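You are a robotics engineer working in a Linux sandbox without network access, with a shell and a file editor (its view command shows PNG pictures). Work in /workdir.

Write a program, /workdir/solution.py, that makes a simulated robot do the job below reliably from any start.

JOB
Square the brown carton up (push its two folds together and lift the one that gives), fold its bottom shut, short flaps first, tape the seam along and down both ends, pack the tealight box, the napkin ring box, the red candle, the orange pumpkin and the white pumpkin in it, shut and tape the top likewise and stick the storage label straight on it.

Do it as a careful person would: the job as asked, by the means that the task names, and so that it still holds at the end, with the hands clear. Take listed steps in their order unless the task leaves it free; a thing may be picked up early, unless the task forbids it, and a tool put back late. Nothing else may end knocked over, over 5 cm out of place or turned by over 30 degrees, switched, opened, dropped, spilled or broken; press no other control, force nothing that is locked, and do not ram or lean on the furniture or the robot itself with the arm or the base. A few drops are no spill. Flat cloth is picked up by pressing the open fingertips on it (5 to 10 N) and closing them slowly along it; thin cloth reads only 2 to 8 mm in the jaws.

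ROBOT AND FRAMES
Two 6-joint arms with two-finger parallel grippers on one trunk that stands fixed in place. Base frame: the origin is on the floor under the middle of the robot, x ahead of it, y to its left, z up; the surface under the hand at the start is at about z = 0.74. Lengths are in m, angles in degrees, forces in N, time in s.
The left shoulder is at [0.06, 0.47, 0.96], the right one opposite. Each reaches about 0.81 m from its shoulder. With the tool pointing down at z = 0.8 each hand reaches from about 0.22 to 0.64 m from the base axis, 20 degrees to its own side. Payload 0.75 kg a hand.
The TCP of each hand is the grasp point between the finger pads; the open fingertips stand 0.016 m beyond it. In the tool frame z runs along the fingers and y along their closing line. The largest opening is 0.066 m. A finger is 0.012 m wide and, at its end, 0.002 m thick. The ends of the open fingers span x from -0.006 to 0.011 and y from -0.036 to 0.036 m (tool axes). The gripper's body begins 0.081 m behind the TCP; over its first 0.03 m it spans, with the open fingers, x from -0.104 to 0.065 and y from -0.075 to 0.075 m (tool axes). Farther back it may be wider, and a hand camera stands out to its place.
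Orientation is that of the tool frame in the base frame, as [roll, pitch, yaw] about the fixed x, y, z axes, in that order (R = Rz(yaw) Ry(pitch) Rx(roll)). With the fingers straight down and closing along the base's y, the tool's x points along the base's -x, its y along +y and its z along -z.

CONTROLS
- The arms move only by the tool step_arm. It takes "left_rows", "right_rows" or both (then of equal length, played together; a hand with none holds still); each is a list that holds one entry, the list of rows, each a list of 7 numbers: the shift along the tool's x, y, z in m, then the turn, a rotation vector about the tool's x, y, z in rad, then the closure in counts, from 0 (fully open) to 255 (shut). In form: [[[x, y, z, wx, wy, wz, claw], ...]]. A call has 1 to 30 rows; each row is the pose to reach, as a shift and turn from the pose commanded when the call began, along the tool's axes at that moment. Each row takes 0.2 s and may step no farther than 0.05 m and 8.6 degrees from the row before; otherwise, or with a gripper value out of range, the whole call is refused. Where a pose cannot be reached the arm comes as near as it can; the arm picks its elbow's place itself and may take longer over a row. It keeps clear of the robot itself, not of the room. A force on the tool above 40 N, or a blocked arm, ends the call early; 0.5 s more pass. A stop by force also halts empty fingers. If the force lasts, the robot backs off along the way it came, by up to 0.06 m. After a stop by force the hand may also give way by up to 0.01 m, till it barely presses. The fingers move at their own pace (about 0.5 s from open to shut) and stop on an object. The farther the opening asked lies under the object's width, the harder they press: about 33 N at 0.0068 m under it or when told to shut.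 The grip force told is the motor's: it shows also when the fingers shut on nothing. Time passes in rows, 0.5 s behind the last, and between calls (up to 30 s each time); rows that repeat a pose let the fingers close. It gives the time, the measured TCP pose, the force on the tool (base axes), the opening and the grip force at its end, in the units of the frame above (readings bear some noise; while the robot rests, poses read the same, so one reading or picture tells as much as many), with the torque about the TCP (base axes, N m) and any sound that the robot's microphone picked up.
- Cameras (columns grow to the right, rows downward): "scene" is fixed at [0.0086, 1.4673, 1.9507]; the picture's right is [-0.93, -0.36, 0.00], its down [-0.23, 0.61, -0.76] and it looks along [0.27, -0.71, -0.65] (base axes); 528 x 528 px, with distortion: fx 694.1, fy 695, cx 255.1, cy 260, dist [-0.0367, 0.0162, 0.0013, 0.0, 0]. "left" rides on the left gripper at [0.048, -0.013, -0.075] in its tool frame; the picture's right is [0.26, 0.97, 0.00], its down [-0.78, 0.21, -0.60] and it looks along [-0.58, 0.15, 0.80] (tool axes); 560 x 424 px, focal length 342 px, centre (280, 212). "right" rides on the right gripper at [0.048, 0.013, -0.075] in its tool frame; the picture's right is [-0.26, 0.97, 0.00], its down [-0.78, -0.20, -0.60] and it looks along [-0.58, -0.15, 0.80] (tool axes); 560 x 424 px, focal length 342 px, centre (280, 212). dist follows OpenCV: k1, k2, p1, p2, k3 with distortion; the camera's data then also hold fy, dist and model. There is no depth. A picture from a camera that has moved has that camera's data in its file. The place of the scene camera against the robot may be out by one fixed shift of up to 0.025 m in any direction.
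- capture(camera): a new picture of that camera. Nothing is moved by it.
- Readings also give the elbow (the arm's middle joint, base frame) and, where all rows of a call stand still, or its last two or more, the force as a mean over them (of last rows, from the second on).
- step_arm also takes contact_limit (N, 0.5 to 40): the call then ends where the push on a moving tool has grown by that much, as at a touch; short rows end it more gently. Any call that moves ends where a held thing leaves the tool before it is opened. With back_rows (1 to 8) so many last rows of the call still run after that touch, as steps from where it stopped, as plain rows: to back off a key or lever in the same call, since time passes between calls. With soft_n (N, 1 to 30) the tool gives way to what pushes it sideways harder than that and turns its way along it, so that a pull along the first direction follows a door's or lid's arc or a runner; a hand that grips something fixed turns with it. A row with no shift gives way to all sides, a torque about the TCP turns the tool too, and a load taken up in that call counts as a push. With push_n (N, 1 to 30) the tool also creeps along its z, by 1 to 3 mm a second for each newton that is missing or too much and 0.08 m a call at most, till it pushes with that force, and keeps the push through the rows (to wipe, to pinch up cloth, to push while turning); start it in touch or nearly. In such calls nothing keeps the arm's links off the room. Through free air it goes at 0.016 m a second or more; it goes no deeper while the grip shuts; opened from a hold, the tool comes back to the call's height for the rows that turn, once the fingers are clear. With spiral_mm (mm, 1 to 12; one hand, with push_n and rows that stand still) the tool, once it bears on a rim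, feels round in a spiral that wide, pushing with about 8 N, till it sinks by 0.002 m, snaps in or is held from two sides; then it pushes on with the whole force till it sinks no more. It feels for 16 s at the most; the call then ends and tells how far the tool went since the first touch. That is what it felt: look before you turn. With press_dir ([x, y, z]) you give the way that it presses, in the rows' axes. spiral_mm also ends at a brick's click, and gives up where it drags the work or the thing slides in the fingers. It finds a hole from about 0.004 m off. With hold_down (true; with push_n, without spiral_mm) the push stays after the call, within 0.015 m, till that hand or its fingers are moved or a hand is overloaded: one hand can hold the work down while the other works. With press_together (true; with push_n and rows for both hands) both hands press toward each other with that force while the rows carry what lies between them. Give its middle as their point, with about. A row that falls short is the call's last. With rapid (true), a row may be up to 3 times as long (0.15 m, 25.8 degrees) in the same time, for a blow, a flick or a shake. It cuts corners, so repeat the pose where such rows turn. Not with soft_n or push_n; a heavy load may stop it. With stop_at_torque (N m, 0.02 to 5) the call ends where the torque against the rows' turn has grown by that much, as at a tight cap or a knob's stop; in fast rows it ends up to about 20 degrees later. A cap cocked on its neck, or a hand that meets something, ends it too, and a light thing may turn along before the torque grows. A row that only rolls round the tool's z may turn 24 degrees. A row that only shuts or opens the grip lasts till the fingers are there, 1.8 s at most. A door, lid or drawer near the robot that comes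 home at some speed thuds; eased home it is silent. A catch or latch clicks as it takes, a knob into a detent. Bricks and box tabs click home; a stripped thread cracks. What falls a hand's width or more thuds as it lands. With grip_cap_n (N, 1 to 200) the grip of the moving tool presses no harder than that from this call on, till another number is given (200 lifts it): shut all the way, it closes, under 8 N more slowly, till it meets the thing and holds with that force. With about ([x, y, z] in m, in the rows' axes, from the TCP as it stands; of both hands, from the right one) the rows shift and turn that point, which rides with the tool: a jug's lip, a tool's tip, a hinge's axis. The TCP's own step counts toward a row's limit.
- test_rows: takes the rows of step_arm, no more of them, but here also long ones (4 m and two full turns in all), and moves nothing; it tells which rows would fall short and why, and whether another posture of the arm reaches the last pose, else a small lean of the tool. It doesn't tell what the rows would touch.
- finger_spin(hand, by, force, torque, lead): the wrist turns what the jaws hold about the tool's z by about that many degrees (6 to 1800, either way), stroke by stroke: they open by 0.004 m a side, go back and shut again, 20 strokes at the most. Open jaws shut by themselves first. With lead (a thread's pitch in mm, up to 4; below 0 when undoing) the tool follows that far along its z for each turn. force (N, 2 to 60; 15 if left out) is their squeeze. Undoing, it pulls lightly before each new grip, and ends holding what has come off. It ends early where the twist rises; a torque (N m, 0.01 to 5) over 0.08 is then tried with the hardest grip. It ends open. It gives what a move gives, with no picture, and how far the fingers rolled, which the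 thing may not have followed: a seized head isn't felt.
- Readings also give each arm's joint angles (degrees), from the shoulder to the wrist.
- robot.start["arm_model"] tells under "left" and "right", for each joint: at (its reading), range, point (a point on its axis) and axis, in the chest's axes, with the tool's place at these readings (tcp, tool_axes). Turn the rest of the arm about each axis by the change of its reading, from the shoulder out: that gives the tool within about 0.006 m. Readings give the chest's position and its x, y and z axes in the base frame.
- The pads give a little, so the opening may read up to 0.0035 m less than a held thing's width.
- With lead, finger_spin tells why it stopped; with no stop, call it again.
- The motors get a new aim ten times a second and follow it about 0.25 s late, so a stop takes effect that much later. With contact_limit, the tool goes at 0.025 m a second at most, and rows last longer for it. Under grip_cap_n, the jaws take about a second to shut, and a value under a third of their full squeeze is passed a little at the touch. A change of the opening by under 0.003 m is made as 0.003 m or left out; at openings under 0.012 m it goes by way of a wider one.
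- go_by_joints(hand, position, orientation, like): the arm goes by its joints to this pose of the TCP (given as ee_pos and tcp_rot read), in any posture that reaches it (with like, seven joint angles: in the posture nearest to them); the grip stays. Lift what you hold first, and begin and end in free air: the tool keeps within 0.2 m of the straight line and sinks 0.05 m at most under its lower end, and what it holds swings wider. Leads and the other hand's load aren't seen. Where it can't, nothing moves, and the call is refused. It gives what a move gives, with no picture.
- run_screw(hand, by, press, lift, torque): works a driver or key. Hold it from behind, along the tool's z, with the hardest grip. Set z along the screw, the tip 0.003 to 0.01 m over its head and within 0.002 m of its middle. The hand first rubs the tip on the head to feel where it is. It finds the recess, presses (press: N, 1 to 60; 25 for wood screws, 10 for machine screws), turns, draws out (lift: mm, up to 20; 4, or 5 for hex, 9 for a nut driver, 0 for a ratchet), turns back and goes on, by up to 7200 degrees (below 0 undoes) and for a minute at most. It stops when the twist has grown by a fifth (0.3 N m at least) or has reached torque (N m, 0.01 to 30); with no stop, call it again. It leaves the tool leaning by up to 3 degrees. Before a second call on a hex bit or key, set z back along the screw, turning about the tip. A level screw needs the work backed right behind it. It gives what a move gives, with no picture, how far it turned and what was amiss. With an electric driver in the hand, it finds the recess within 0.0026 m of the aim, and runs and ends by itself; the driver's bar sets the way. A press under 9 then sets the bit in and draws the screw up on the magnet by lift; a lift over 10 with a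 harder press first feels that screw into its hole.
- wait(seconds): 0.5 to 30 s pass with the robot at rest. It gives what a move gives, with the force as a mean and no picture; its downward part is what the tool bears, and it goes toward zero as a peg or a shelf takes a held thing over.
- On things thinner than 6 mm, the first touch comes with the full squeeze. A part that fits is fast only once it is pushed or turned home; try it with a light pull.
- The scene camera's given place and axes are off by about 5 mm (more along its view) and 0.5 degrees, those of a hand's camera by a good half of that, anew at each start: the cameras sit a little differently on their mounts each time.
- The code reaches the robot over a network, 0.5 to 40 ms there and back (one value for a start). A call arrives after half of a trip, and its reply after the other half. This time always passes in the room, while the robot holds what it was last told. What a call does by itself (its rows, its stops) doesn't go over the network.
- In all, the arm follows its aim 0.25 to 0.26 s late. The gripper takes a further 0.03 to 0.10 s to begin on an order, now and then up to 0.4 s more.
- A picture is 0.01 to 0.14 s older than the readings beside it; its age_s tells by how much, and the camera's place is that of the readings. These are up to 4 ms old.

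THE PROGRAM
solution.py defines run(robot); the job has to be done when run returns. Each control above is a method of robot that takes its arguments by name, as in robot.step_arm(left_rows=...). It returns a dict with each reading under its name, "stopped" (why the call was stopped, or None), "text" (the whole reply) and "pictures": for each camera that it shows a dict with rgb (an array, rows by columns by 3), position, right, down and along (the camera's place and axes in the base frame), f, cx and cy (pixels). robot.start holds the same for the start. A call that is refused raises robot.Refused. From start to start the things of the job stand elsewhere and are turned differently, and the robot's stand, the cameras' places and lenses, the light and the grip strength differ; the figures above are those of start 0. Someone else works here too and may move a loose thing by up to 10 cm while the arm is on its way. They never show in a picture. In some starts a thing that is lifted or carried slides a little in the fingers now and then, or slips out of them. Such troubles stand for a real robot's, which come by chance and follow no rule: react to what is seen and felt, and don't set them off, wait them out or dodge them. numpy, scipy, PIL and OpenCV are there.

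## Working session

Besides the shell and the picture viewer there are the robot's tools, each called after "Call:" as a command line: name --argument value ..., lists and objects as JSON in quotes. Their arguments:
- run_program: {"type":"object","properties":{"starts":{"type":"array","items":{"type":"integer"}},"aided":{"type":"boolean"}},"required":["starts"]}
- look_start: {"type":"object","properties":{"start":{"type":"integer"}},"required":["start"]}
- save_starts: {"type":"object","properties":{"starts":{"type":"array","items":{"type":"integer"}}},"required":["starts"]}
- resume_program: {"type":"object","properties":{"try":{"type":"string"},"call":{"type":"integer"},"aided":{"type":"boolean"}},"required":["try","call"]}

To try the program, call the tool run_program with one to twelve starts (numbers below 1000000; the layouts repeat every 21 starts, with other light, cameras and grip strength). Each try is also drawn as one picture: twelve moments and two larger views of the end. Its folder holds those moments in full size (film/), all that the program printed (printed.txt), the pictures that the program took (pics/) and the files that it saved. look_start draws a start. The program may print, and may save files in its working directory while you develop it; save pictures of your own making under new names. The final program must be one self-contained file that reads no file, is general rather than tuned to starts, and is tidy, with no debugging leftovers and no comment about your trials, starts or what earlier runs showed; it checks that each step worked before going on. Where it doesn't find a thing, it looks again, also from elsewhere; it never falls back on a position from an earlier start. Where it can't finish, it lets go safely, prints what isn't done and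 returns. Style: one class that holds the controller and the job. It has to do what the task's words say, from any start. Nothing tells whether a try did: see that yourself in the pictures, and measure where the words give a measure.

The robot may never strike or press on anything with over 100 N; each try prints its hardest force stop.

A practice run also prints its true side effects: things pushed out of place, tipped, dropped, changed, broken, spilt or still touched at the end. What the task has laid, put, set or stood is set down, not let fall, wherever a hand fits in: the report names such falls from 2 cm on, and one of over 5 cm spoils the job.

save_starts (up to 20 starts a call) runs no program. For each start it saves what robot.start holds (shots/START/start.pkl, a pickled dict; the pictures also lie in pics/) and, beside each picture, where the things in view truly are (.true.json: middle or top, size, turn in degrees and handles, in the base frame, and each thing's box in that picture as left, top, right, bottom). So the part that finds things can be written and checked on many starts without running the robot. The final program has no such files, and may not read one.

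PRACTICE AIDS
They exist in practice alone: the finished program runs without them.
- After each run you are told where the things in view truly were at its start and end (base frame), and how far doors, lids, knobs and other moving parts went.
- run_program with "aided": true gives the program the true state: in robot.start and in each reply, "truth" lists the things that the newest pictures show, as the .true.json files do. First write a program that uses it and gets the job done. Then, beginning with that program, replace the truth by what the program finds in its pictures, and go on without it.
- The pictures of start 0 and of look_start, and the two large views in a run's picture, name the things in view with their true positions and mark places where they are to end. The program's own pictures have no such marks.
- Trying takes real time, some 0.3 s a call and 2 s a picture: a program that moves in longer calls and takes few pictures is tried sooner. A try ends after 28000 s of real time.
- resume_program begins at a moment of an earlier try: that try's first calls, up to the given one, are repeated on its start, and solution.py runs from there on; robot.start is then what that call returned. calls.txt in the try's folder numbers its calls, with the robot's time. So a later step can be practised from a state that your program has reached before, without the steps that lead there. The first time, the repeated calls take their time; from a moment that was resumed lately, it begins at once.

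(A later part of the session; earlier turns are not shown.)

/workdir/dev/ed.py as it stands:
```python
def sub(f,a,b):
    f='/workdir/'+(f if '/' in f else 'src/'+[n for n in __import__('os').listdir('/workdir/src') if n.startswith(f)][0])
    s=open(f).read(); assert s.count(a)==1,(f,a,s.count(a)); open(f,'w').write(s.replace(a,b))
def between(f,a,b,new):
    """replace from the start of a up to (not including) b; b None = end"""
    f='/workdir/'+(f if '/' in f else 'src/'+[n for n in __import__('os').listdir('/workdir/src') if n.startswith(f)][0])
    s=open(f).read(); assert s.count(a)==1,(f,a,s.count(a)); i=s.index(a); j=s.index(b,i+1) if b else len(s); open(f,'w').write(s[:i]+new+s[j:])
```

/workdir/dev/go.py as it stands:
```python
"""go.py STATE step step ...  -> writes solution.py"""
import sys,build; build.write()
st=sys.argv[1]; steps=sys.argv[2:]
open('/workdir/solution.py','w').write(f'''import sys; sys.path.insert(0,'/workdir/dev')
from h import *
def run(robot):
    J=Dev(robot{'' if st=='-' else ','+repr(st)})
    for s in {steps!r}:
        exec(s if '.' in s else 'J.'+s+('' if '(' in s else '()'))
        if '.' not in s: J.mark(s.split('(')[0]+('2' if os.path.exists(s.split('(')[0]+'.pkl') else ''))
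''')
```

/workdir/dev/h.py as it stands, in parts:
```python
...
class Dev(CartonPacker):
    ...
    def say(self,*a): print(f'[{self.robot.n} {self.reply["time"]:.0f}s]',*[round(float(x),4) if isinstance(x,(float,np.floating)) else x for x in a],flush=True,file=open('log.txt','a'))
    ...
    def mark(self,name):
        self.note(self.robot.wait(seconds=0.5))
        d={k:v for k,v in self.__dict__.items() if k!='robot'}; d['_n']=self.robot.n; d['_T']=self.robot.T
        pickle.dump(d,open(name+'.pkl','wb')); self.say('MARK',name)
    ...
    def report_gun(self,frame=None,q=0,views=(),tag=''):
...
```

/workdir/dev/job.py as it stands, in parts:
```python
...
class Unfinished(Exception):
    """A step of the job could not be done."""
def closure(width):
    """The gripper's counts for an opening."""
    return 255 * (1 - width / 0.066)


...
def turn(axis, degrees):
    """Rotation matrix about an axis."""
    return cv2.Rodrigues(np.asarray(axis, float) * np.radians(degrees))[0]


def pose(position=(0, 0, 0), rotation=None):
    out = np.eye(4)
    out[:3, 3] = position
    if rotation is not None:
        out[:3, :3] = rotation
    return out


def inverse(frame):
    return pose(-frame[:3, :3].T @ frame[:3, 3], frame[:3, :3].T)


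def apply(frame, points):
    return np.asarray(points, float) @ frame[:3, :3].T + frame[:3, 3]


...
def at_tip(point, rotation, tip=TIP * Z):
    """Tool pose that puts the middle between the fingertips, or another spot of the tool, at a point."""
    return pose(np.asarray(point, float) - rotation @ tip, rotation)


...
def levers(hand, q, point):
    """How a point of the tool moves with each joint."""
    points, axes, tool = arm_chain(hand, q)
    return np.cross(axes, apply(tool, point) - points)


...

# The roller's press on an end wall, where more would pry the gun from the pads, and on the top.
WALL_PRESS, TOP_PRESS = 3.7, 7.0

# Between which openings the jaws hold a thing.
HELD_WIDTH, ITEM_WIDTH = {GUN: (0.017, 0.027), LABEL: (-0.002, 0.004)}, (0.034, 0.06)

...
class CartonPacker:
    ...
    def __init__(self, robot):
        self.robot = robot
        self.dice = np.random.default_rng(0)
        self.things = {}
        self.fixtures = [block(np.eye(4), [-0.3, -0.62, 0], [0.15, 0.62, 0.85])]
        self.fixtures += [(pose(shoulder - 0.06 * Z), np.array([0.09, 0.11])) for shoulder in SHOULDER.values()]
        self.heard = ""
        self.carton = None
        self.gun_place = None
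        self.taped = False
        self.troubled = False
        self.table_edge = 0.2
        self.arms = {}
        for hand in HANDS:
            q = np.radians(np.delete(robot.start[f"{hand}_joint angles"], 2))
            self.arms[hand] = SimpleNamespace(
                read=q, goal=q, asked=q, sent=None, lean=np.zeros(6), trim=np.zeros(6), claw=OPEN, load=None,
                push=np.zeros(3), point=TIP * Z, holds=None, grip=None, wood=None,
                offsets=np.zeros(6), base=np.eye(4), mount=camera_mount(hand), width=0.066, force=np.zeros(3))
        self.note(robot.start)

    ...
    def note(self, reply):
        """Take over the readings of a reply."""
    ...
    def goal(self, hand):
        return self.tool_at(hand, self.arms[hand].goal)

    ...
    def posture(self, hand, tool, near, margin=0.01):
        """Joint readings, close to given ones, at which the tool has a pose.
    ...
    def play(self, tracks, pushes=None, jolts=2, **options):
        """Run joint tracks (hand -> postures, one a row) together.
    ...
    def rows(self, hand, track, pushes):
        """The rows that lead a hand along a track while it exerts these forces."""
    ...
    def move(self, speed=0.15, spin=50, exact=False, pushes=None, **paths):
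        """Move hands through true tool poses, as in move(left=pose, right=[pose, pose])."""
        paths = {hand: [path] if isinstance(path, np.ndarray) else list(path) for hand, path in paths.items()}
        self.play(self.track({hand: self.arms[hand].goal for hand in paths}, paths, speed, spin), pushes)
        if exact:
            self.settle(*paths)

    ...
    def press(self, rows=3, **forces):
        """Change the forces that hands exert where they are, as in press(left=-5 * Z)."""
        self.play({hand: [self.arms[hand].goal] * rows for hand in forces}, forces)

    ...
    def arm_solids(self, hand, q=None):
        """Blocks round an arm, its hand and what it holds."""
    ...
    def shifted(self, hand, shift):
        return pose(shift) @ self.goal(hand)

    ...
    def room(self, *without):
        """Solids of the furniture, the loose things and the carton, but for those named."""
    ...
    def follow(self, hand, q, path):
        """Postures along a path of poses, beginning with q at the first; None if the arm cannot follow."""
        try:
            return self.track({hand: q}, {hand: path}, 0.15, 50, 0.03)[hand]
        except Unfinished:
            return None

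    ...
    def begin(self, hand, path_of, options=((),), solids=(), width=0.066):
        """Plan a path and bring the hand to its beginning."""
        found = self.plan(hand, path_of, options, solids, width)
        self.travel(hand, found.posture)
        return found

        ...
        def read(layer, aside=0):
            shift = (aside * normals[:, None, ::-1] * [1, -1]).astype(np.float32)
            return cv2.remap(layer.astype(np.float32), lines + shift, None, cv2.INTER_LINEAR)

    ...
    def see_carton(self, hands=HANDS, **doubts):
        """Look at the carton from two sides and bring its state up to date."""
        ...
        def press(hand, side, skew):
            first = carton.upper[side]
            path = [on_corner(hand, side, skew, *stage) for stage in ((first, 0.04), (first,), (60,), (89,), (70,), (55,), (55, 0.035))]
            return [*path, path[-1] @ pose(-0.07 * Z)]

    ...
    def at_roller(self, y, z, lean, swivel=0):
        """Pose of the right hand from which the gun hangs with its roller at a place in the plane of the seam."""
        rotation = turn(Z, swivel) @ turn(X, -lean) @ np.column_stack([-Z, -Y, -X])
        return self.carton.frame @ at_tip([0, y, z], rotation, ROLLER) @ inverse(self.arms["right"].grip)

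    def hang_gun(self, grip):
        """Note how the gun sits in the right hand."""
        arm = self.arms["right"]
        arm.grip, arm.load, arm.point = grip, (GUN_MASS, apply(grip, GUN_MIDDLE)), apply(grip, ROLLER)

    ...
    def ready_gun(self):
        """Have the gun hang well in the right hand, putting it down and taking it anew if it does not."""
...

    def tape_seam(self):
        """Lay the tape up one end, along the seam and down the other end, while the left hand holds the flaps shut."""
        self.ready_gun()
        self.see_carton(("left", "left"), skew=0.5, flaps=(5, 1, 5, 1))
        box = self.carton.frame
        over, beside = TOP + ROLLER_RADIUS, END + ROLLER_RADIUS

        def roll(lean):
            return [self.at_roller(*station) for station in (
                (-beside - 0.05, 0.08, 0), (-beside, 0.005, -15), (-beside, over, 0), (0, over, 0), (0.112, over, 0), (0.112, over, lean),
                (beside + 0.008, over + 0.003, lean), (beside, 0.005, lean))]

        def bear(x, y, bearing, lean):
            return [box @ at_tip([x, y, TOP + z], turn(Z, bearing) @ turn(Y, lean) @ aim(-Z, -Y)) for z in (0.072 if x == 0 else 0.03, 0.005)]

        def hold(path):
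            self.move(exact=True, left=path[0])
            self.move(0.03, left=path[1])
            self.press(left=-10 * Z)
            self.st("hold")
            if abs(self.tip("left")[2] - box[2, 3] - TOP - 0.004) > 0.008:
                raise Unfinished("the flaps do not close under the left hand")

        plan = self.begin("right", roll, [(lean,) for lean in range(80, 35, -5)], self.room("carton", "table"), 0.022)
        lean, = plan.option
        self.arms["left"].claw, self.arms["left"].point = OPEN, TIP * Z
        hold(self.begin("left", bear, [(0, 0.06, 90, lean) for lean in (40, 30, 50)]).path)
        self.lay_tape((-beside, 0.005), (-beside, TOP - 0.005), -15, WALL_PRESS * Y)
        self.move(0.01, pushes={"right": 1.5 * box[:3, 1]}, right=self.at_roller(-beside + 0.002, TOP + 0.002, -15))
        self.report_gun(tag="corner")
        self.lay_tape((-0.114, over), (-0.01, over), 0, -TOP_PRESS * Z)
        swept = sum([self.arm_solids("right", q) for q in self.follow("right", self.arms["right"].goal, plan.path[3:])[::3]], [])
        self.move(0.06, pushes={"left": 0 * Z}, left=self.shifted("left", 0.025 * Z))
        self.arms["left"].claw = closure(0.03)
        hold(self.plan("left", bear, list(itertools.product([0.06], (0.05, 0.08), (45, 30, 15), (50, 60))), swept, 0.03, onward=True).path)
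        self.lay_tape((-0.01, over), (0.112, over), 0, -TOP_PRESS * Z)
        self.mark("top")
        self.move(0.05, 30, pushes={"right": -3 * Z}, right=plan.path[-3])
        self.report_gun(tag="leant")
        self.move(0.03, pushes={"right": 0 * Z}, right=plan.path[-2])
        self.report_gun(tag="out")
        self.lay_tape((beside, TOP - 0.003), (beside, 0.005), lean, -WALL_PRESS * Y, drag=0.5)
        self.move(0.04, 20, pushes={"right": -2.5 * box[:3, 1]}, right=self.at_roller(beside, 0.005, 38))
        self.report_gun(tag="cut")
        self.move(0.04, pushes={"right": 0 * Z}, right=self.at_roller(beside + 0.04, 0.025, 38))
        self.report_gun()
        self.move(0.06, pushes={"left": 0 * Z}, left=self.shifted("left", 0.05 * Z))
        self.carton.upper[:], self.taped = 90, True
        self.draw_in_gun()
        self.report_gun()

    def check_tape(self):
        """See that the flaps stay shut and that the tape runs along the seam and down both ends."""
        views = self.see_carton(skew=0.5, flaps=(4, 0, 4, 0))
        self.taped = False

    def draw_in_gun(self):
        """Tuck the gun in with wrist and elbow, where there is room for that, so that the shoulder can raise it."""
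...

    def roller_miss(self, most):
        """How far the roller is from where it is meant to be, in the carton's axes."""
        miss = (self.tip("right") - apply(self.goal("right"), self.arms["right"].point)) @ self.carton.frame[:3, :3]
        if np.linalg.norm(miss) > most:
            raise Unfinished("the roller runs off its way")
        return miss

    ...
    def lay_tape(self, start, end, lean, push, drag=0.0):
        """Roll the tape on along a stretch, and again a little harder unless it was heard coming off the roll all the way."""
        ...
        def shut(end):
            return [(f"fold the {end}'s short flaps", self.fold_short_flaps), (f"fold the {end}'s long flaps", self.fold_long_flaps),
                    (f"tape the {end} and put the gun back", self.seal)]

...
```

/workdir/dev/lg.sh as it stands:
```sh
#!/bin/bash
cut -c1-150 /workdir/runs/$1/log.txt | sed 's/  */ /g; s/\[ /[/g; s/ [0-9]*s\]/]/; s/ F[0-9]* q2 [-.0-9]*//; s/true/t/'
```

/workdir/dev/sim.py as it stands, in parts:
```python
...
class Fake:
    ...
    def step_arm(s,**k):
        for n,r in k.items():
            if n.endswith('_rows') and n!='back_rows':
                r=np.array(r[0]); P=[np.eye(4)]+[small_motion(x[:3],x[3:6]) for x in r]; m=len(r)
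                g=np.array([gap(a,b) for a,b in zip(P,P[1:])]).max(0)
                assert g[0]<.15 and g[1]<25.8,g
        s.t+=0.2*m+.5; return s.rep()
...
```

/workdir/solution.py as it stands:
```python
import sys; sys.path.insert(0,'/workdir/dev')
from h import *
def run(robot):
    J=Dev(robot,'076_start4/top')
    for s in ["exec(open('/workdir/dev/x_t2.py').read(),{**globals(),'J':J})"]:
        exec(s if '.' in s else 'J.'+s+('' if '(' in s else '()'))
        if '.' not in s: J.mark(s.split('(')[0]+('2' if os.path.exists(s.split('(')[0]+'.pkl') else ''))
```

View /tmp/a.png

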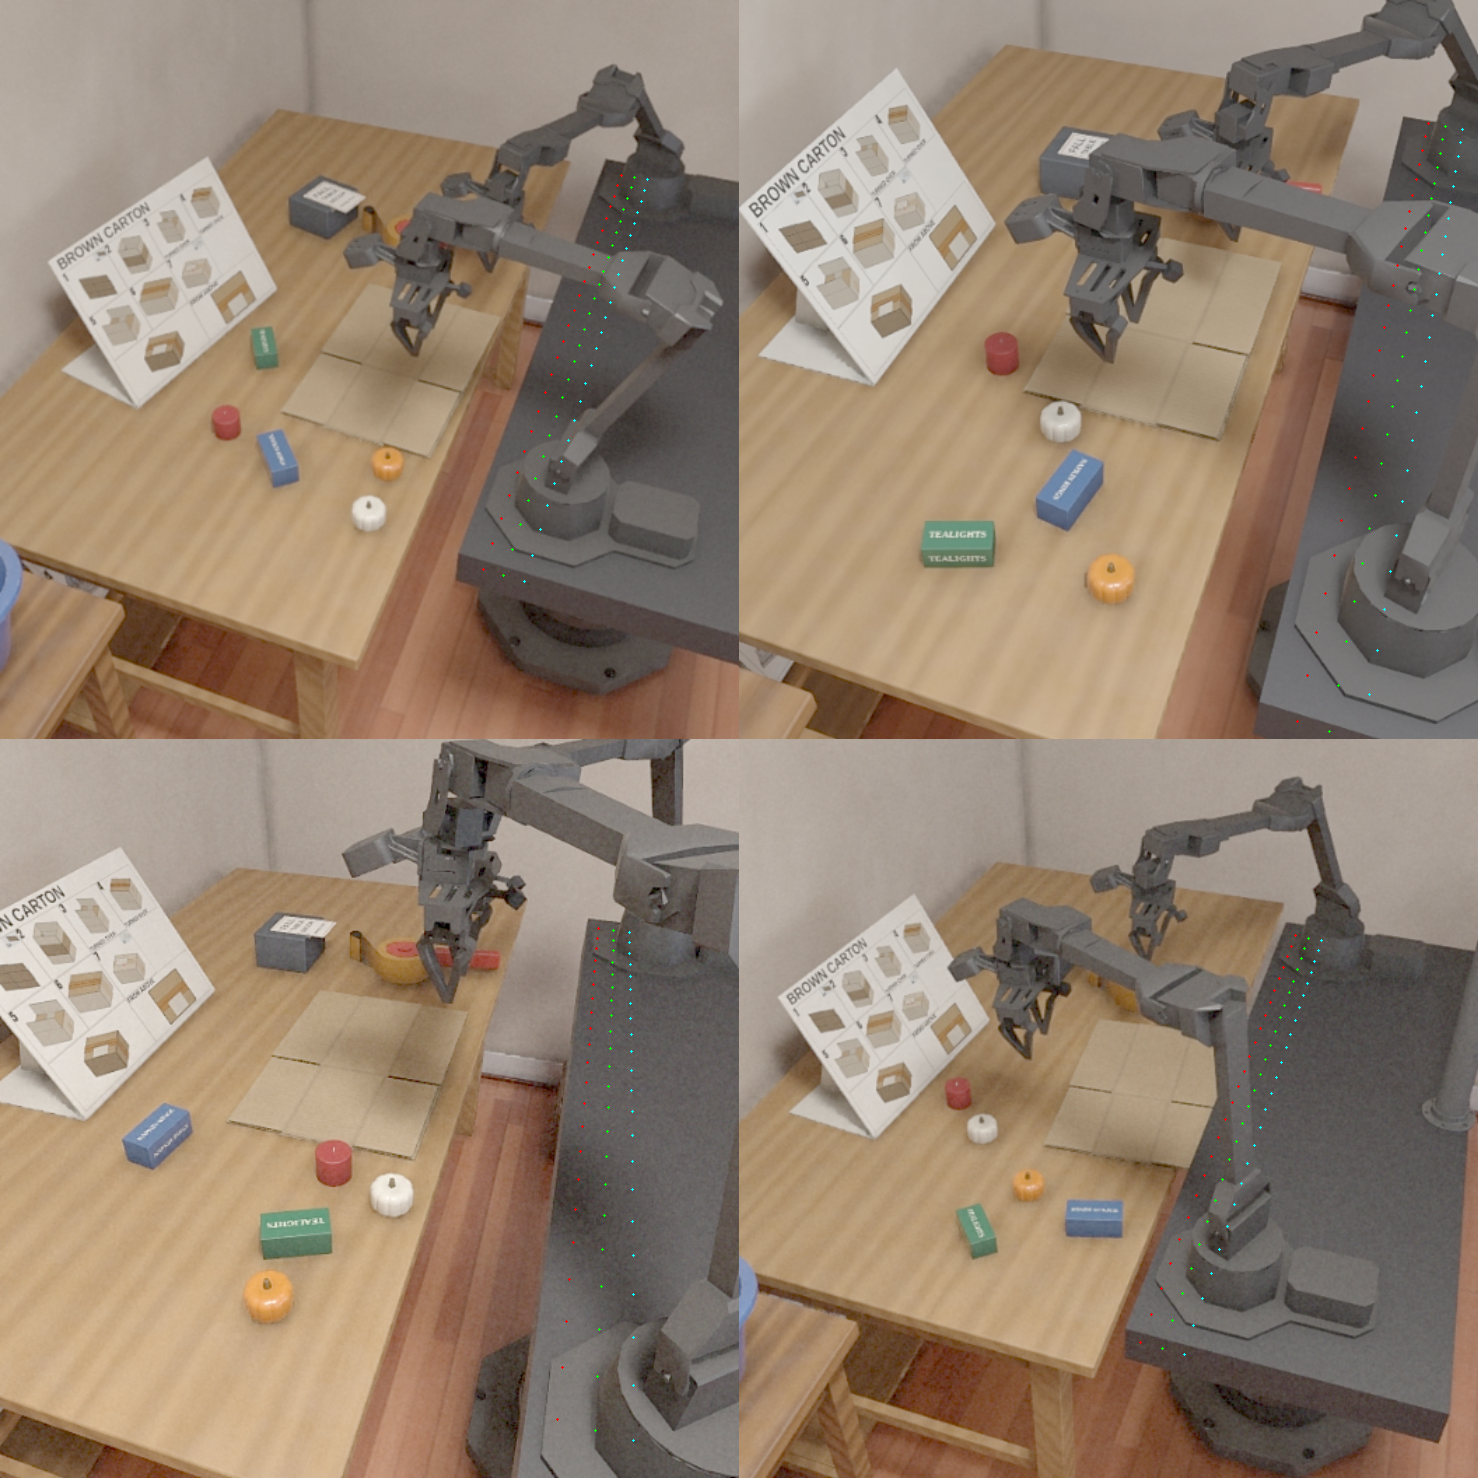

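```bash
cd /workdir; dev/lg.sh 076_start4 | awk 'NR<36 || NR>70' | cut -c1-110; grep -h "grasp tape" runs/*/log.txt 2>/dev/null | awk '{print $NF}' | tr '\n' ' '
```

```text
[170] see tape gun m1.71 q0.77 [-7. -2. 3.] y-0
[170] plan right take [60, 0, 3] 19
[172] see tape gun m0.00 q0.59 [-8. -3. -1.] y0
[176] grasp tape gun 0.0221 20.7
[176] plan right lift [68, -15, 3] 19
[177] [-80 -402 34] t [-70 -383 31] sw [5 0] w21.9 
[185] gun fit q0.53 [-3. 3. 2.] [1.9 4.3 -1.2]
[185] [19 -188 182] t [22 -188 183] sw [1 1] w21.9 
[191] carton q0.56 err [-1. -1. 0.] y0.2 skew -2.7 [53. 89. 55. 90.]
[191] bbf=51.7 fbf=53.2 lbf=88.9 rbf=88.9 rw=87.8 C(307 -78 881 y-54 t90)
[191] plan right roll [80] 23
[192] plan left bear [0, 0.06, 90, 40] 50
[197] hold rw=87.7 C(306 -76 883 y-54 t90) |l e1,1,1 F-6.5,10.5,22 w65.1 |r e2,-1,-4 F0.2,0.1,-0 w21.9
[199] set [-1 -130 4] t [1 -135 1] sw [1 1] w21.9 
[200] 0.0 [-1 -128 4] t [2 -136 -3] sw [1 4] w22.4 
[201] 0.1 [-2 -124 9] t [0 -135 0] sw [0 5] w22.7 
[202] 0.3 [-1 -123 15] t [-1 -136 5] sw [0 6] w22.7 
[203] 0.5 [0 -123 23] t [-1 -134 14] sw [0 6] w22.7 
[204] 0.5 [-1 -123 28] t [-1 -136 18] sw [0 6] w22.7 
[205] 0.6 [0 -122 36] t [0 -136 25] sw [0 6] w22.7 
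[206] 0.5 [0 -122 42] t [0 -136 31] sw [-1 6] w22.7 
[207] 0.5 [0 -122 46] t [1 -134 37] sw [0 6] w22.7 
[208] 0.5 [0 -122 53] t [-1 -135 43] sw [-1 6] w22.7 
[208] rips [0. 48.]
[213] set [0 -133 6] t [-1 -134 1] sw [0 2] w21.9 
[214] 0.0 [-1 -123 6] t [-6 -135 -6] sw [-2 7] w22.7 
[215] 0.0 [-3 -119 11] t [-6 -135 -3] sw [-1 8] w23.2 
[216] 0.0 [-3 -118 17] t [-5 -137 3] sw [-1 9] w23.2 
[217] 0.0 [-2 -118 23] t [-4 -134 9] sw [-1 8] w23.2 
[218] 0.0 [-1 -117 29] t [-5 -135 14] sw [-2 9] w23.2 
[219] 0.0 [-2 -117 35] t [-4 -136 21] sw [-1 9] w23.2 
[220] 0.0 [-3 -117 42] t [-5 -136 27] sw [-1 9] w23.2 
[221] 0.0 [-3 -117 46] t [-5 -136 32] sw [-1 9] w23.2 
[222] 0.1 [-2 -117 53] t [-4 -135 39] sw [-2 9] w23.2 
[222] rips [0. 48.]
[264] 0.5 [1 64 69] t [3 65 70] sw [0 1] w21.9 rip
[265] 0.3 [2 66 69] t [4 69 70] sw [1 1] w21.9 
[266] 0.4 [2 72 69] t [4 74 70] sw [0 1] w21.9 
[267] 0.6 [0 78 70] t [2 80 70] sw [1 1] w21.9 
[268] 0.8 [0 89 69] t [2 92 70] sw [1 1] w21.9 rip
[269] 0.5 [1 92 70] t [1 95 70] sw [0 1] w21.9 
[270] 0.5 [0 97 69] t [0 99 70] sw [0 1] w21.9 
[271] 0.6 [-1 104 69] t [2 105 70] sw [1 1] w21.9 rip
[272] 0.6 [-1 111 69] t [2 113 70] sw [1 1] w21.9 
[272] rips [0. 18. 36. 54. 74. 99. 114. 122.]
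[273] MARK top
[274] leant [1 104 65] t [7 105 68] sw [2 5] w22.4 rip
[275] out [-2 134 75] t [5 137 69] sw [3 2] w21.9 rip
[277] !! step_arm None ['heard: snap, rip']
[277] set [-2 133 50] t [4 137 42] sw [2 1] w21.9 snap, rip
[278] 0.5 [-3 132 48] t [5 136 41] sw [2 1] w21.9 snap, rip
[279] 0.0 [-3 132 42] t [4 136 32] sw [2 0] w21.9 rip
[280] 0.0 [-3 132 40] t [5 136 30] sw [2 0] w21.9 
[281] 0.0 [-1 132 33] t [5 136 25] sw [2 1] w21.9 
[282] 0.0 [-2 131 27] t [4 136 16] sw [2 0] w21.9 
[283] 0.0 [-1 131 19] t [4 136 9] sw [2 0] w22.1 rip
[284] 0.0 [-1 131 13] t [5 136 2] sw [2 0] w22.1 
[285] 0.0 [-1 131 10] t [5 137 -1] sw [2 0] w22.1 
[286] 0.0 [-1 131 5] t [5 136 -4] sw [2 0] w22.1 
[286] rips [0. 7. 13. 36. 50.]
[287] cut [3 118 5] t [13 148 -14] sw [1 -9] w23.8 
[288] [-1 176 18] t [5 209 1] sw [1 -10] w23.8 
[290] tuck 89.9323 60.7496 29.9774 64 11.024
[291] !! step_arm None ['heard: snap']
[292] [-347 -402 166] t [-342 -364 138] sw [0 -10] w23.8 snap
[293] MARK tape_seam
[293] plan right lay [68, -15, 5] 19
[297] [-77 -400 -103] t [-111 -358 -126] sw [1 -6] w23.0 snap
[302] MARK return_gun
32.8 33.3 33.3 28.0 30.8 32.6 20.7 28.9 29.3 33.5 20.7 20.5 21.5 21.1 20.9 20.0 20.7 
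```

```bash
cd /workdir && python3 - <<'E'
import sys; sys.path.insert(0,'dev')
from ed import *
sub('10','[-0.3, -0.62, 0], [0.15, 0.62, 0.85]','[-0.3, -0.6, 0], [0.17, 0.6, 0.835]')
E
cat > dev/x_t3.py <<'E'
over, beside = TOP + ROLLER_RADIUS, END + ROLLER_RADIUS
arm=J.arms['right']
J.ready_gun(); J.see_carton(("left", "left"), skew=0.5, flaps=(5, 1, 5, 1)); box=J.carton.frame; A=box[:3,:3]
def roll(lean): return [J.at_roller(*s) for s in ((-beside-.05,.08,0),(-beside,.005,0),(-beside,over,0),(0,over,0),(.112,over,0),(beside+.012,over+.008,20),(beside+.012,over,lean),(beside,.005,lean))]
def bear(x, y, bearing, lean): return [box @ at_tip([x, y, TOP + z], turn(Z, bearing) @ turn(Y, lean) @ aim(-Z, -Y)) for z in (0.072 if x == 0 else 0.03, 0.005)]
def hold(path): J.move(exact=True, left=path[0]); J.move(0.03, left=path[1]); J.press(left=-10 * Z); J.st("hold")
plan=J.begin('right',roll,[(62,)],J.room("carton", "table"), 0.022)
J.arms["left"].claw, J.arms["left"].point = OPEN, TIP * Z
hold(J.begin("left", bear, [(0, 0.06, 90, lean) for lean in (40, 30, 50)]).path)
def tap(s,z,L,clear,rows,F,stay=0):
    J.move(.05,30,pushes={'right':0*Z},right=[J.at_roller(s*(beside+clear),z,L)]*2); J.heard=''
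    q0=arm.goal; q1=J.posture('right',J.at_roller(s*beside,z,L),q0)
    sh=[*np.linspace(0,1,rows+1)[1:],*[1]*stay,.5,0]
    r=J.rows('right',[q0+k*(q1-q0) for k in sh],[-s*F*k*A[:,1] for k in sh])
    J.note(J.robot.step_arm(right_rows=[r],rapid=True)); J.report_gun(tag=f'L{L} c{clear} r{rows} F{F} s{stay}')
    return 'rip' in J.heard
P=[(.012,1,2,0),(.012,1,3,0),(.025,1,2,0),(.025,1,3,0),(.012,1,4,0),(.025,1,4,0),(.012,1,4,1),(.025,1,5,0),(.025,1,5,1),(.04,1,4,0)]
def wall(s,zs,L):
    for z in zs:
        for p in P:
            if tap(s,z,L,*p): break
    J.st('wall','')
wall(-1,(.008,.028,.048),0)
J.move(.05,right=J.at_roller(-beside-.012,over+.01,0))
J.report_gun=lambda *a,**k:None
J.lay_tape((-0.114, over), (-0.01, over), 0, -TOP_PRESS * Z)
swept = sum([J.arm_solids("right", q) for q in J.follow("right", arm.goal, plan.path[3:])[::3]], [])
J.move(0.06, pushes={"left": 0 * Z}, left=J.shifted("left", 0.025 * Z)); J.arms["left"].claw = closure(0.03)
hold(J.plan("left", bear, list(itertools.product([0.06], (0.05, 0.08), (45, 30, 15), (50, 60))), swept, 0.03, onward=True).path)
J.lay_tape((-0.01, over), (0.112, over), 0, -TOP_PRESS * Z)
del J.report_gun
J.mark('top'); J.heard=''
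J.move(.05,30,pushes={'right':0*Z},right=[J.at_roller(.114,over+.008,0)]*2); J.report_gun(tag='up')
J.move(.05,30,right=plan.path[-3:-1]); J.report_gun(tag='out')
wall(1,(.054,.034,.014),62)
J.mark('end')
E
cd dev && python3 go.py 072_start4/fold_long_flaps "exec(open('/workdir/dev/x_t3.py').read(),{**globals(),'J':J})"
```

```text
(no output)
```

Call:
resume_program --try "072_start4" --call 167 --aided true

```text
start 4: the program crashed; ended at 395 s after 52 calls; force stops 0; side effects: decor carton back bottom is still touched; decor carton front bottom is still touched; tape gun is still touched; picture: runs/078_start4/film.png
truly, at the start (base frame, m): brown carton middle [0.326, 0.064, 0.742], turned -86.0 degrees; tealight box middle [0.476, 0.435, 0.758], turned 132.0 degrees; brown carton inside top [0.277, 0.06, 0.828], turned -86.0 degrees; napkin ring box middle [0.307, 0.352, 0.76], turned 16.0 degrees; red candle middle [0.655, 0.123, 0.761], turned 97.0 degrees; orange pumpkin middle [0.438, 0.31, 0.762], turned 76.0 degrees; white pumpkin middle [0.571, 0.2, 0.762], turned 41.0 degrees; storage label middle [0.646, -0.39, 0.815], turned -91.0 degrees; brown carton back wall middle [0.34, -0.105, 0.752], turned to 178.0 degrees (shut 90.0, open 0.0); brown carton back top flap middle [0.438, -0.097, 0.752], turned to 0.0 degrees (shut 90.0, open 0.0); brown carton back bottom flap middle [0.241, -0.113, 0.752], turned to 0.0 degrees (shut 90.0, open 0.0); brown carton left wall middle [0.324, 0.099, 0.749], turned to 2.0 degrees (shut 90.0, open 0.0); brown carton front top flap middle [0.425, 0.072, 0.742], turned to 0.0 degrees (shut 90.0, open 0.0); brown carton front bottom flap middle [0.228, 0.057, 0.742], turned to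 0.0 degrees (shut 90.0, open 0.0); brown carton left top flap middle [0.418, 0.107, 0.749], turned to 0.0 degrees (shut 90.0, open 0.0); brown carton left bottom flap middle [0.229, 0.092, 0.749], turned to 0.0 degrees (shut 90.0, open 0.0)
truly, at the end (base frame, m): brown carton middle [0.306, -0.073, 0.881], turned -54.0 degrees; tealight box middle [0.476, 0.435, 0.758], turned 132.0 degrees; brown carton inside top [0.376, -0.022, 0.931], turned -54.0 degrees; napkin ring box middle [0.307, 0.352, 0.76], turned 16.0 degrees; red candle middle [0.655, 0.123, 0.761], turned 97.0 degrees; orange pumpkin middle [0.438, 0.31, 0.762], turned 76.0 degrees; white pumpkin middle [0.571, 0.2, 0.762], turned 41.0 degrees; storage label middle [0.646, -0.39, 0.815], turned -91.0 degrees; brown carton left bottom flap middle [0.33, 0.038, 0.933], turned to 90.0 degrees (shut 90.0, open 0.0); red tape gun middle [0.48, -0.167, 1.057], turned -94.0 degrees; brown carton front bottom flap middle [0.341, -0.048, 0.937], turned to 90.3 degrees (shut 90.0, open 0.0); brown carton back bottom flap middle [0.415, -0.002, 0.937], turned to 90.3 degrees (shut 90.0, open 0.0); brown carton left wall middle [0.306, 0.074, 0.881], turned to 87.7 degrees (shut 90.0, open 0.0); brown carton back wall middle [0.45, 0.024, 0.881], turned to 92.3 degrees (shut 90.0, open 0.0); brown carton right bottom flap middle [0.426, -0.087, 0.933], turned to 90.0 degrees (shut 90.0, open 0.0); brown carton left top flap middle [0.306, 0.074, 0.787], turned to -0.0 degrees (shut 90.0, open 0.0)
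truly, parts that move: brown carton back wall turns from 90 (shut) to 0 (open) degrees: 178 at the start, 92.2 to 178 on the way, 92.3 at the end; brown carton back top flap turns from 90 (shut) to 0 (open) degrees: 0 at the start, 0 to 0.4 on the way, 0.4 at the end; brown carton back bottom flap turns from 90 (shut) to 0 (open) degrees: 0 at the start, 0 to 90.3 on the way, 90.3 at the end; brown carton left wall turns from 90 (shut) to 0 (open) degrees: 2 at the start, 2 to 87.8 on the way, 87.7 at the end; brown carton front top flap turns from 90 (shut) to 0 (open) degrees: 0 at the start, 0 to 1.6 on the way, 1.6 at the end; brown carton front bottom flap turns from 90 (shut) to 0 (open) degrees: 0 at the start, 0 to 90.3 on the way, 90.3 at the end; brown carton left top flap turns from 90 (shut) to 0 (open) degrees: 0 at the start, 0 to 0 on the way, -0 at the end; brown carton left bottom flap turns from 90 (shut) to 0 (open) degrees: 0 at the start, 0 to 90 on the way, 90 at the end
resumed 167 301.9 301.9
Traceback (most recent call last):
  File "solution.py", line 6, in run
    exec(s if '.' in s else 'J.'+s+('' if '(' in s else '()'))
    ~~~~^^^^^^^^^^^^^^^^^^^^^^^^^^^^^^^^^^^^^^^^^^^^^^^^^^^^^^
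  File "<string>", line 1, in <module>
  File "<string>", line 26, in <module>
  File "/workdir/dev/job.py", line 1694, in lay_tape
    if self.roll_along(start, end, lean, harder * push, drag) < 0.032:
       ~~~~~~~~~~~~~~~^^^^^^^^^^^^^^^^^^^^^^^^^^^^^^^^^^^^^^^
  File "/workdir/dev/job.py", line 1705, in roll_along
    ahead = self.roller_miss(0.025) @ way
            ~~~~~~~~~~~~~~~~^^^^^^^
  File "/workdir/dev/job.py", line 1673, in roller_miss
    raise Unfinished("the roller runs off its way")
job.Unfinished: the roller runs off its way
```

```bash
cd /workdir && dev/lg.sh 078_start4 | cut -c1-110
```

```text
[170] see tape gun m1.72 q0.79 [-6. -1. 3.] y-0
[170] plan right take [60, 0, 3] 18
[172] see tape gun m0.00 q0.63 [-8. -4. 1.] y-0
[176] grasp tape gun 0.0221 20.9
[176] plan right lift [68, -15, 3] 19
[177] [-80 -402 34] t [-77 -394 36] sw [1 0] w21.9 
[185] gun fit q0.55 [-2. 2. -3.] [1.2 -0.6 -1.2]
[185] [3 -181 179] t [5 -182 180] sw [1 1] w21.9 
[191] carton q0.57 err [-1. -1. 0.] y0.3 skew -2.6 [53. 89. 55. 90.]
[191] bbf=51.7 fbf=53.2 lbf=88.9 rbf=88.9 rw=87.8 C(307 -78 881 y-54 t90)
[191] plan right roll [62] 50
[192] plan left bear [0, 0.06, 90, 40] 50
[199] hold lw=87.7 C(307 -75 883 y-54 t90) |l e-2,-1,0 F-4.2,6.9,18 w65.3 |r e1,-1,-3 F-2.2,-1.6,2 w21.9
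[201] L0 c0.012 r1 F2 s0 [0 -147 7] t [3 -151 6] sw [1 2] w21.9 
[203] L0 c0.012 r1 F3 s0 [0 -144 3] t [2 -150 3] sw [0 2] w21.9 rip
[205] L0 c0.012 r1 F2 s0 [-1 -148 26] t [1 -155 25] sw [0 2] w21.9 
[207] L0 c0.012 r1 F3 s0 [2 -145 28] t [3 -150 27] sw [1 2] w21.9 rip
[209] L0 c0.012 r1 F2 s0 [0 -147 47] t [2 -156 44] sw [1 3] w21.9 
[211] L0 c0.012 r1 F3 s0 [0 -147 47] t [1 -155 46] sw [0 2] w21.9 
[213] L0 c0.025 r1 F2 s0 [-1 -161 45] t [-2 -168 40] sw [0 2] w21.9 
[215] L0 c0.025 r1 F3 s0 [0 -161 46] t [1 -167 41] sw [0 2] w21.9 rip
[215] wall lw=87.7 C(306 -73 881 y-54 t90)
```

```bash
cd /workdir; python3 - <<'E'
import sys; sys.path.insert(0,'dev')
from ed import *
between('50','    def tape_seam(self):','    def check_tape(self):','''    def tape_seam(self):
        """Lay the tape up one end, along the seam and down the other end, while the left hand holds the flaps shut."""
        self.ready_gun()
        self.see_carton(("left", "left"), skew=0.5, flaps=(5, 1, 5, 1))
        box = self.carton.frame
        over, beside = TOP + ROLLER_RADIUS, END + ROLLER_RADIUS + TAP_RUN

        def roll(lean):
            return [self.at_roller(*station) for station in (
                (-beside - 0.035, 0.08, 0), (-beside, 0.003, 0), (-beside, over + 0.01, 0), (0, over, 0), (SEAM, over + 0.008, 0),
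                (beside, over + 0.008, 20), (beside, TOP, lean), (beside, 0.005, lean))]

        def bear(x, y, bearing, lean):
            return [box @ at_tip([x, y, TOP + z], turn(Z, bearing) @ turn(Y, lean) @ aim(-Z, -Y)) for z in (0.072 if x == 0 else 0.03, 0.005)]

        def hold(path):
            self.move(exact=True, left=path[0])
            self.move(0.03, left=path[1])
            self.press(left=-10 * Z)
            self.st("hold")
            if abs(self.tip("left")[2] - box[2, 3] - TOP - 0.004) > 0.008:
                raise Unfinished("the flaps do not close under the left hand")

        plan = self.begin("right", roll, [(lean,) for lean in (60, 56, 52, 48, 44, 40)], self.room("carton", "table"), 0.022)
        lean, = plan.option
        self.arms["left"].claw, self.arms["left"].point = OPEN, TIP * Z
        hold(self.begin("left", bear, [(0, 0.06, 90, lean) for lean in (40, 30, 50)]).path)
        self.tape_end(-1, np.linspace(0.003, 0.053, 6), 0)
        self.move(0.05, right=plan.path[2])
        self.lay_tape(-SEAM, -0.01)
        swept = sum([self.arm_solids("right", q) for q in self.follow("right", self.arms["right"].goal, plan.path[3:])[::3]], [])
        self.move(0.06, pushes={"left": 0 * Z}, left=self.shifted("left", 0.025 * Z))
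        self.arms["left"].claw = closure(0.03)
        hold(self.plan("left", bear, list(itertools.product([0.06], (0.05, 0.08), (45, 30, 15), (50, 60))), swept, 0.03, onward=True).path)
        self.lay_tape(-0.01, SEAM)
        self.mark("top")
        self.move(0.05, pushes={"right": 0 * Z}, right=[plan.path[4]] * 2)
        self.move(0.05, 30, right=plan.path[5:7])
        height = self.tape_end(1, np.linspace(TOP, 0.005, 7), lean)
        self.st("end", "")
        for harder in (1, 1.3, 1.6):
            if "snap" in self.tap(1, height + 0.003, 38, harder):
                break
        self.st("cut", "")
        self.move(0.04, right=self.at_roller(beside + 0.025, 0.025, 38))
        self.move(0.06, pushes={"left": 0 * Z}, left=self.shifted("left", 0.05 * Z))
        self.carton.upper[:], self.taped = 90, True
        self.st("off", "")
        self.draw_in_gun()
        self.report_gun()

''')
between('50','    def roller_miss(self, most):',None,'''    def tap(self, end, height, lean, harder):
        """Tap the gun against an end wall, where a steady press would pry it from the pads; gives what was heard."""
        arm, wall = self.arms["right"], end * (END + ROLLER_RADIUS)
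        self.move(0.05, 30, right=[self.at_roller(wall + end * TAP_RUN, height, lean)] * 2)
        touch = self.posture("right", self.at_roller(wall, height, lean), arm.goal)
        touch -= levers("right", touch, arm.point) @ self.carton.frame[:3, 1] * end * harder * TAP_FORCE / STIFFNESS
        self.heard = ""
        self.play({"right": np.linspace(touch, arm.goal, 3)})
        self.report_gun(tag=f"tap {height:.3f}")
        return self.heard

    def tape_end(self, end, heights, lean):
        """Tap the tape onto an end wall at close steps, till enough of it was heard coming off the roll; gives the last height."""
        rips = 0
        for harder, height in itertools.product((1, 1.4), heights):
            rips += "rip" in self.tap(end, height, lean, harder)
            if rips >= 3 and (harder == 1 or height == heights[-1]):
                break
        return height

    def roller_miss(self, most):
        """How far the roller is from where it is meant to be, in the carton's axes."""
        miss = (self.tip("right") - apply(self.goal("right"), self.arms["right"].point)) @ self.carton.frame[:3, :3]
        if np.linalg.norm(miss) > most:
            raise Unfinished("the roller runs off its way")
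        return miss

    def set_roller(self, y):
        """Set the roller lightly on the seam; the touch teaches just how low it hangs in the hand."""
        arm = self.arms["right"]
        if arm.push.any():
            self.move(0.05, pushes={"right": 0 * Z}, right=[self.shifted("right", 0.008 * Z)] * 2)
        self.move(0.05, exact=True, right=self.at_roller(y, TOP + ROLLER_RADIUS + 0.012, 0))
        self.move(0.02, pushes={"right": -3.7 * Z}, right=[self.at_roller(y, TOP + ROLLER_RADIUS, 0)] * 3)
        self.report_gun(tag="set")
        tool = self.tool("right")
        self.hang_gun(inverse(tool) @ pose(-(0.001 + self.roller_miss(0.02)[2]) * Z) @ tool @ arm.grip)

    def lay_tape(self, start, end):
        """Roll the tape on along a stretch of the seam, and again harder unless it was heard coming off the roll all the way."""
        for harder in (1, 1.25):
            self.heard = ""
            if harder > 1 or not self.arms["right"].push.any():
                self.set_roller(start)
            if self.roll_along(start, end, harder * TOP_PRESS) < 0.032:
                return

    def roll_along(self, start, end, press):
        """Roll along the seam, pulling as hard as the roller drags; gives the longest stretch without a sound of tape."""
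        rips, pull = [start, end], 0.5
        for y in [*np.arange(start, end, 0.006), *[end] * 3]:
            self.move(0.04, pushes={"right": self.carton.frame[:3, :3] @ [0, pull, -press]},
                      right=[self.at_roller(y, TOP + ROLLER_RADIUS, 0)] * 2)
            if "rip" in self.heard or y < -0.09: self.report_gun(tag=round(pull, 1))
            ahead = self.roller_miss(0.025)[1]
            pull = np.clip(pull - 100 * ahead, 0, 2)
            if "rip" in self.heard:
                rips.append(y + ahead)
            self.heard = ""
            if y + ahead > end - 0.0015:
                break
        self.say("rips", (np.sort(rips) * 1e3).round())
        return np.diff(np.sort(rips)).max()
''')
between('00',"# The roller's press on an end wall","\n# Between which openings",'''# Taping: how far from the middle the roller runs on the seam and with what press; the run-up and force of a tap on an end.
SEAM, TOP_PRESS = 0.106, 7.0
TAP_RUN, TAP_FORCE = 0.018, 3.8
''')
E
cd dev && python3 go.py 072_start4/fold_long_flaps tape_seam return_gun "J.see_carton(skew=0.5, flaps=(4, 0, 4, 0))"
```

```text
Traceback (most recent call last):
  File "<stdin>", line 119, in <module>
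  File "/workdir/dev/ed.py", line 7, in between
    s=open(f).read(); assert s.count(a)==1,(f,a,s.count(a)); i=s.index(a); j=s.index(b,i+1) if b else len(s); open(f,'w').write(s[:i]+new+s[j:])
                             ^^^^^^^^^^^^^
AssertionError: ('/workdir/src/00_head.py', "# The roller's press on an end wall", 0)
```

Call:
resume_program --try "072_start4" --call 167 --aided true

```text
start 4: the program crashed; ended at 355 s after 26 calls; force stops 0; side effects: tape gun is still touched; picture: runs/079_start4/film.png
truly, at the start (base frame, m): brown carton middle [0.326, 0.064, 0.742], turned -86.0 degrees; tealight box middle [0.476, 0.435, 0.758], turned 132.0 degrees; brown carton inside top [0.277, 0.06, 0.828], turned -86.0 degrees; napkin ring box middle [0.307, 0.352, 0.76], turned 16.0 degrees; red candle middle [0.655, 0.123, 0.761], turned 97.0 degrees; orange pumpkin middle [0.438, 0.31, 0.762], turned 76.0 degrees; white pumpkin middle [0.571, 0.2, 0.762], turned 41.0 degrees; storage label middle [0.646, -0.39, 0.815], turned -91.0 degrees; brown carton back wall middle [0.34, -0.105, 0.752], turned to 178.0 degrees (shut 90.0, open 0.0); brown carton back top flap middle [0.438, -0.097, 0.752], turned to 0.0 degrees (shut 90.0, open 0.0); brown carton back bottom flap middle [0.241, -0.113, 0.752], turned to 0.0 degrees (shut 90.0, open 0.0); brown carton left wall middle [0.324, 0.099, 0.749], turned to 2.0 degrees (shut 90.0, open 0.0); brown carton front top flap middle [0.425, 0.072, 0.742], turned to 0.0 degrees (shut 90.0, open 0.0); brown carton front bottom flap middle [0.228, 0.057, 0.742], turned to 0.0 degrees (shut 90.0, open 0.0); brown carton left top flap middle [0.418, 0.107, 0.749], turned to 0.0 degrees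 (shut 90.0, open 0.0); brown carton left bottom flap middle [0.229, 0.092, 0.749], turned to 0.0 degrees (shut 90.0, open 0.0)
truly, at the end (base frame, m): brown carton middle [0.307, -0.078, 0.881], turned -54.0 degrees; tealight box middle [0.476, 0.435, 0.758], turned 132.0 degrees; napkin ring box middle [0.307, 0.352, 0.76], turned 16.0 degrees; red candle middle [0.655, 0.123, 0.761], turned 97.0 degrees; orange pumpkin middle [0.438, 0.31, 0.762], turned 76.0 degrees; white pumpkin middle [0.571, 0.2, 0.762], turned 41.0 degrees; storage label middle [0.646, -0.39, 0.815], turned -91.0 degrees; red tape gun middle [0.495, -0.222, 1.2], turned -77.0 degrees; brown carton left bottom flap middle [0.332, 0.034, 0.934], turned to 88.9 degrees (shut 90.0, open 0.0); brown carton front bottom flap middle [0.335, -0.057, 0.963], turned to 53.2 degrees (shut 90.0, open 0.0); brown carton left wall middle [0.308, 0.069, 0.881], turned to 87.8 degrees (shut 90.0, open 0.0); brown carton back bottom flap middle [0.424, 0.0, 0.964], turned to 51.7 degrees (shut 90.0, open 0.0); brown carton right bottom flap middle [0.427, -0.092, 0.934], turned to 88.9 degrees (shut 90.0, open 0.0); brown carton back wall middle [0.451, 0.019, 0.881], turned to 92.2 degrees (shut 90.0, open 0.0); brown carton left top flap middle [0.308, 0.069, 0.787], turned to 0.0 degrees (shut 90.0, open 0.0); brown carton right wall middle [0.451, -0.127, 0.881], turned to 87.8 degrees (shut 90.0, open 0.0)
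truly, parts that move: brown carton back wall turns from 90 (shut) to 0 (open) degrees: 178 at the start, 92.2 to 178 on the way, 92.2 at the end; brown carton back top flap turns from 90 (shut) to 0 (open) degrees: 0 at the start, 0 to 0.4 on the way, 0.4 at the end; brown carton back bottom flap turns from 90 (shut) to 0 (open) degrees: 0 at the start, 0 to 51.7 on the way, 51.7 at the end; brown carton left wall turns from 90 (shut) to 0 (open) degrees: 2 at the start, 2 to 87.8 on the way, 87.8 at the end; brown carton front top flap turns from 90 (shut) to 0 (open) degrees: 0 at the start, 0 to 1.6 on the way, 1.6 at the end; brown carton front bottom flap turns from 90 (shut) to 0 (open) degrees: 0 at the start, 0 to 53.2 on the way, 53.2 at the end; brown carton left top flap turns from 90 (shut) to 0 (open) degrees: 0 at the start, 0 to 0 on the way, 0 at the end; brown carton left bottom flap turns from 90 (shut) to 0 (open) degrees: 0 at the start, 0 to 88.9 on the way, 88.9 at the end
resumed 167 301.9 301.9
Traceback (most recent call last):
  File "solution.py", line 6, in run
    exec(s if '.' in s else 'J.'+s+('' if '(' in s else '()'))
    ~~~~^^^^^^^^^^^^^^^^^^^^^^^^^^^^^^^^^^^^^^^^^^^^^^^^^^^^^^
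  File "<string>", line 1, in <module>
  File "/workdir/dev/job.py", line 1597, in tape_seam
    over, beside = TOP + ROLLER_RADIUS, END + ROLLER_RADIUS + TAP_RUN
                                                              ^^^^^^^
NameError: name 'TAP_RUN' is not defined
```

```bash
cd /workdir && dev/lg.sh 079_start4 | cut -c1-110 | tail -n +7
```

```text
[187] gun fit q0.55 [2. 2. -4.] [1.6 -2.7 -0.6]
[187] [-3 -179 175] t [1 -181 177] sw [1 1] w21.9 
[193] carton q0.59 err [-1. -2. -0.] y0.2 skew -2.6 [53. 89. 55. 90.]
[193] bbf=51.7 fbf=53.2 lbf=88.9 rbf=88.9 rw=87.8 C(307 -78 881 y-54 t90)
```

```bash
cd /workdir && grep -ln "roller's press" src/*; python3 - <<'E'
import sys,glob; sys.path.insert(0,'dev')
from ed import *
k=[f[4:6] for f in glob.glob('src/*.py') if "roller's press on an end" in open(f).read()][0]
between(k,"# The roller's press on an end wall","\n# Between which openings",'''# Taping: how far from the middle the roller runs on the seam and with what press; the run-up and force of a tap on an end.
SEAM, TOP_PRESS = 0.106, 7.0
TAP_RUN, TAP_FORCE = 0.018, 3.8
''')
E
cat dev/build.py; cat >> dev/build.py <<'E'

def undefined(path='/workdir/dev/job.py'):
    import dis,builtins,ast,re
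    src=open(path).read(); code=compile(src,path,'exec'); top={i.argval for i in dis.get_instructions(code) if i.opname=='STORE_NAME'}; used=set()
    def walk(c):
        used.update(i.argval for i in dis.get_instructions(c) if i.opname=='LOAD_GLOBAL' or (c is code and i.opname=='LOAD_NAME'))
        for k in c.co_consts:
            if hasattr(k,'co_code'): walk(k)
    walk(code)
    defs=set(re.findall(r'def (\w+)\(',src))|set(re.findall(r'self\.(\w+)(?:\[:\])?(?:, self\.[\w.]+)* =',src))|set(re.findall(r', self\.(\w+)(?=(?:, self\.\w+)* =)',src))
    calls={c for c in re.findall(r'self\.(\w+)\(',src) if c not in defs and not c.startswith('report_') and c not in('st','say','mark','snap')}
    return sorted(used-top-set(dir(builtins)))+sorted(calls),sorted(top-used-{'__doc__','run'})
E
sed -i 's/^import sys,build; build.write()/import sys,build; build.write(); u=build.undefined(); any(u) and print("UNDEFINED",u[0],"unused",u[1])/' dev/go.py
cd dev && python3 go.py 072_start4/fold_long_flaps tape_seam return_gun "J.see_carton(skew=0.5, flaps=(4, 0, 4, 0))"
```

```text
src/10_ctrl.py
import glob
def source():
    return ''.join(open(f).read() for f in sorted(glob.glob('/workdir/src/*.py')))
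def write():
    open('/workdir/dev/job.py','w').write(source())
if __name__=='__main__': write()
UNDEFINED [] unused ['on_level', 'optimize']
```

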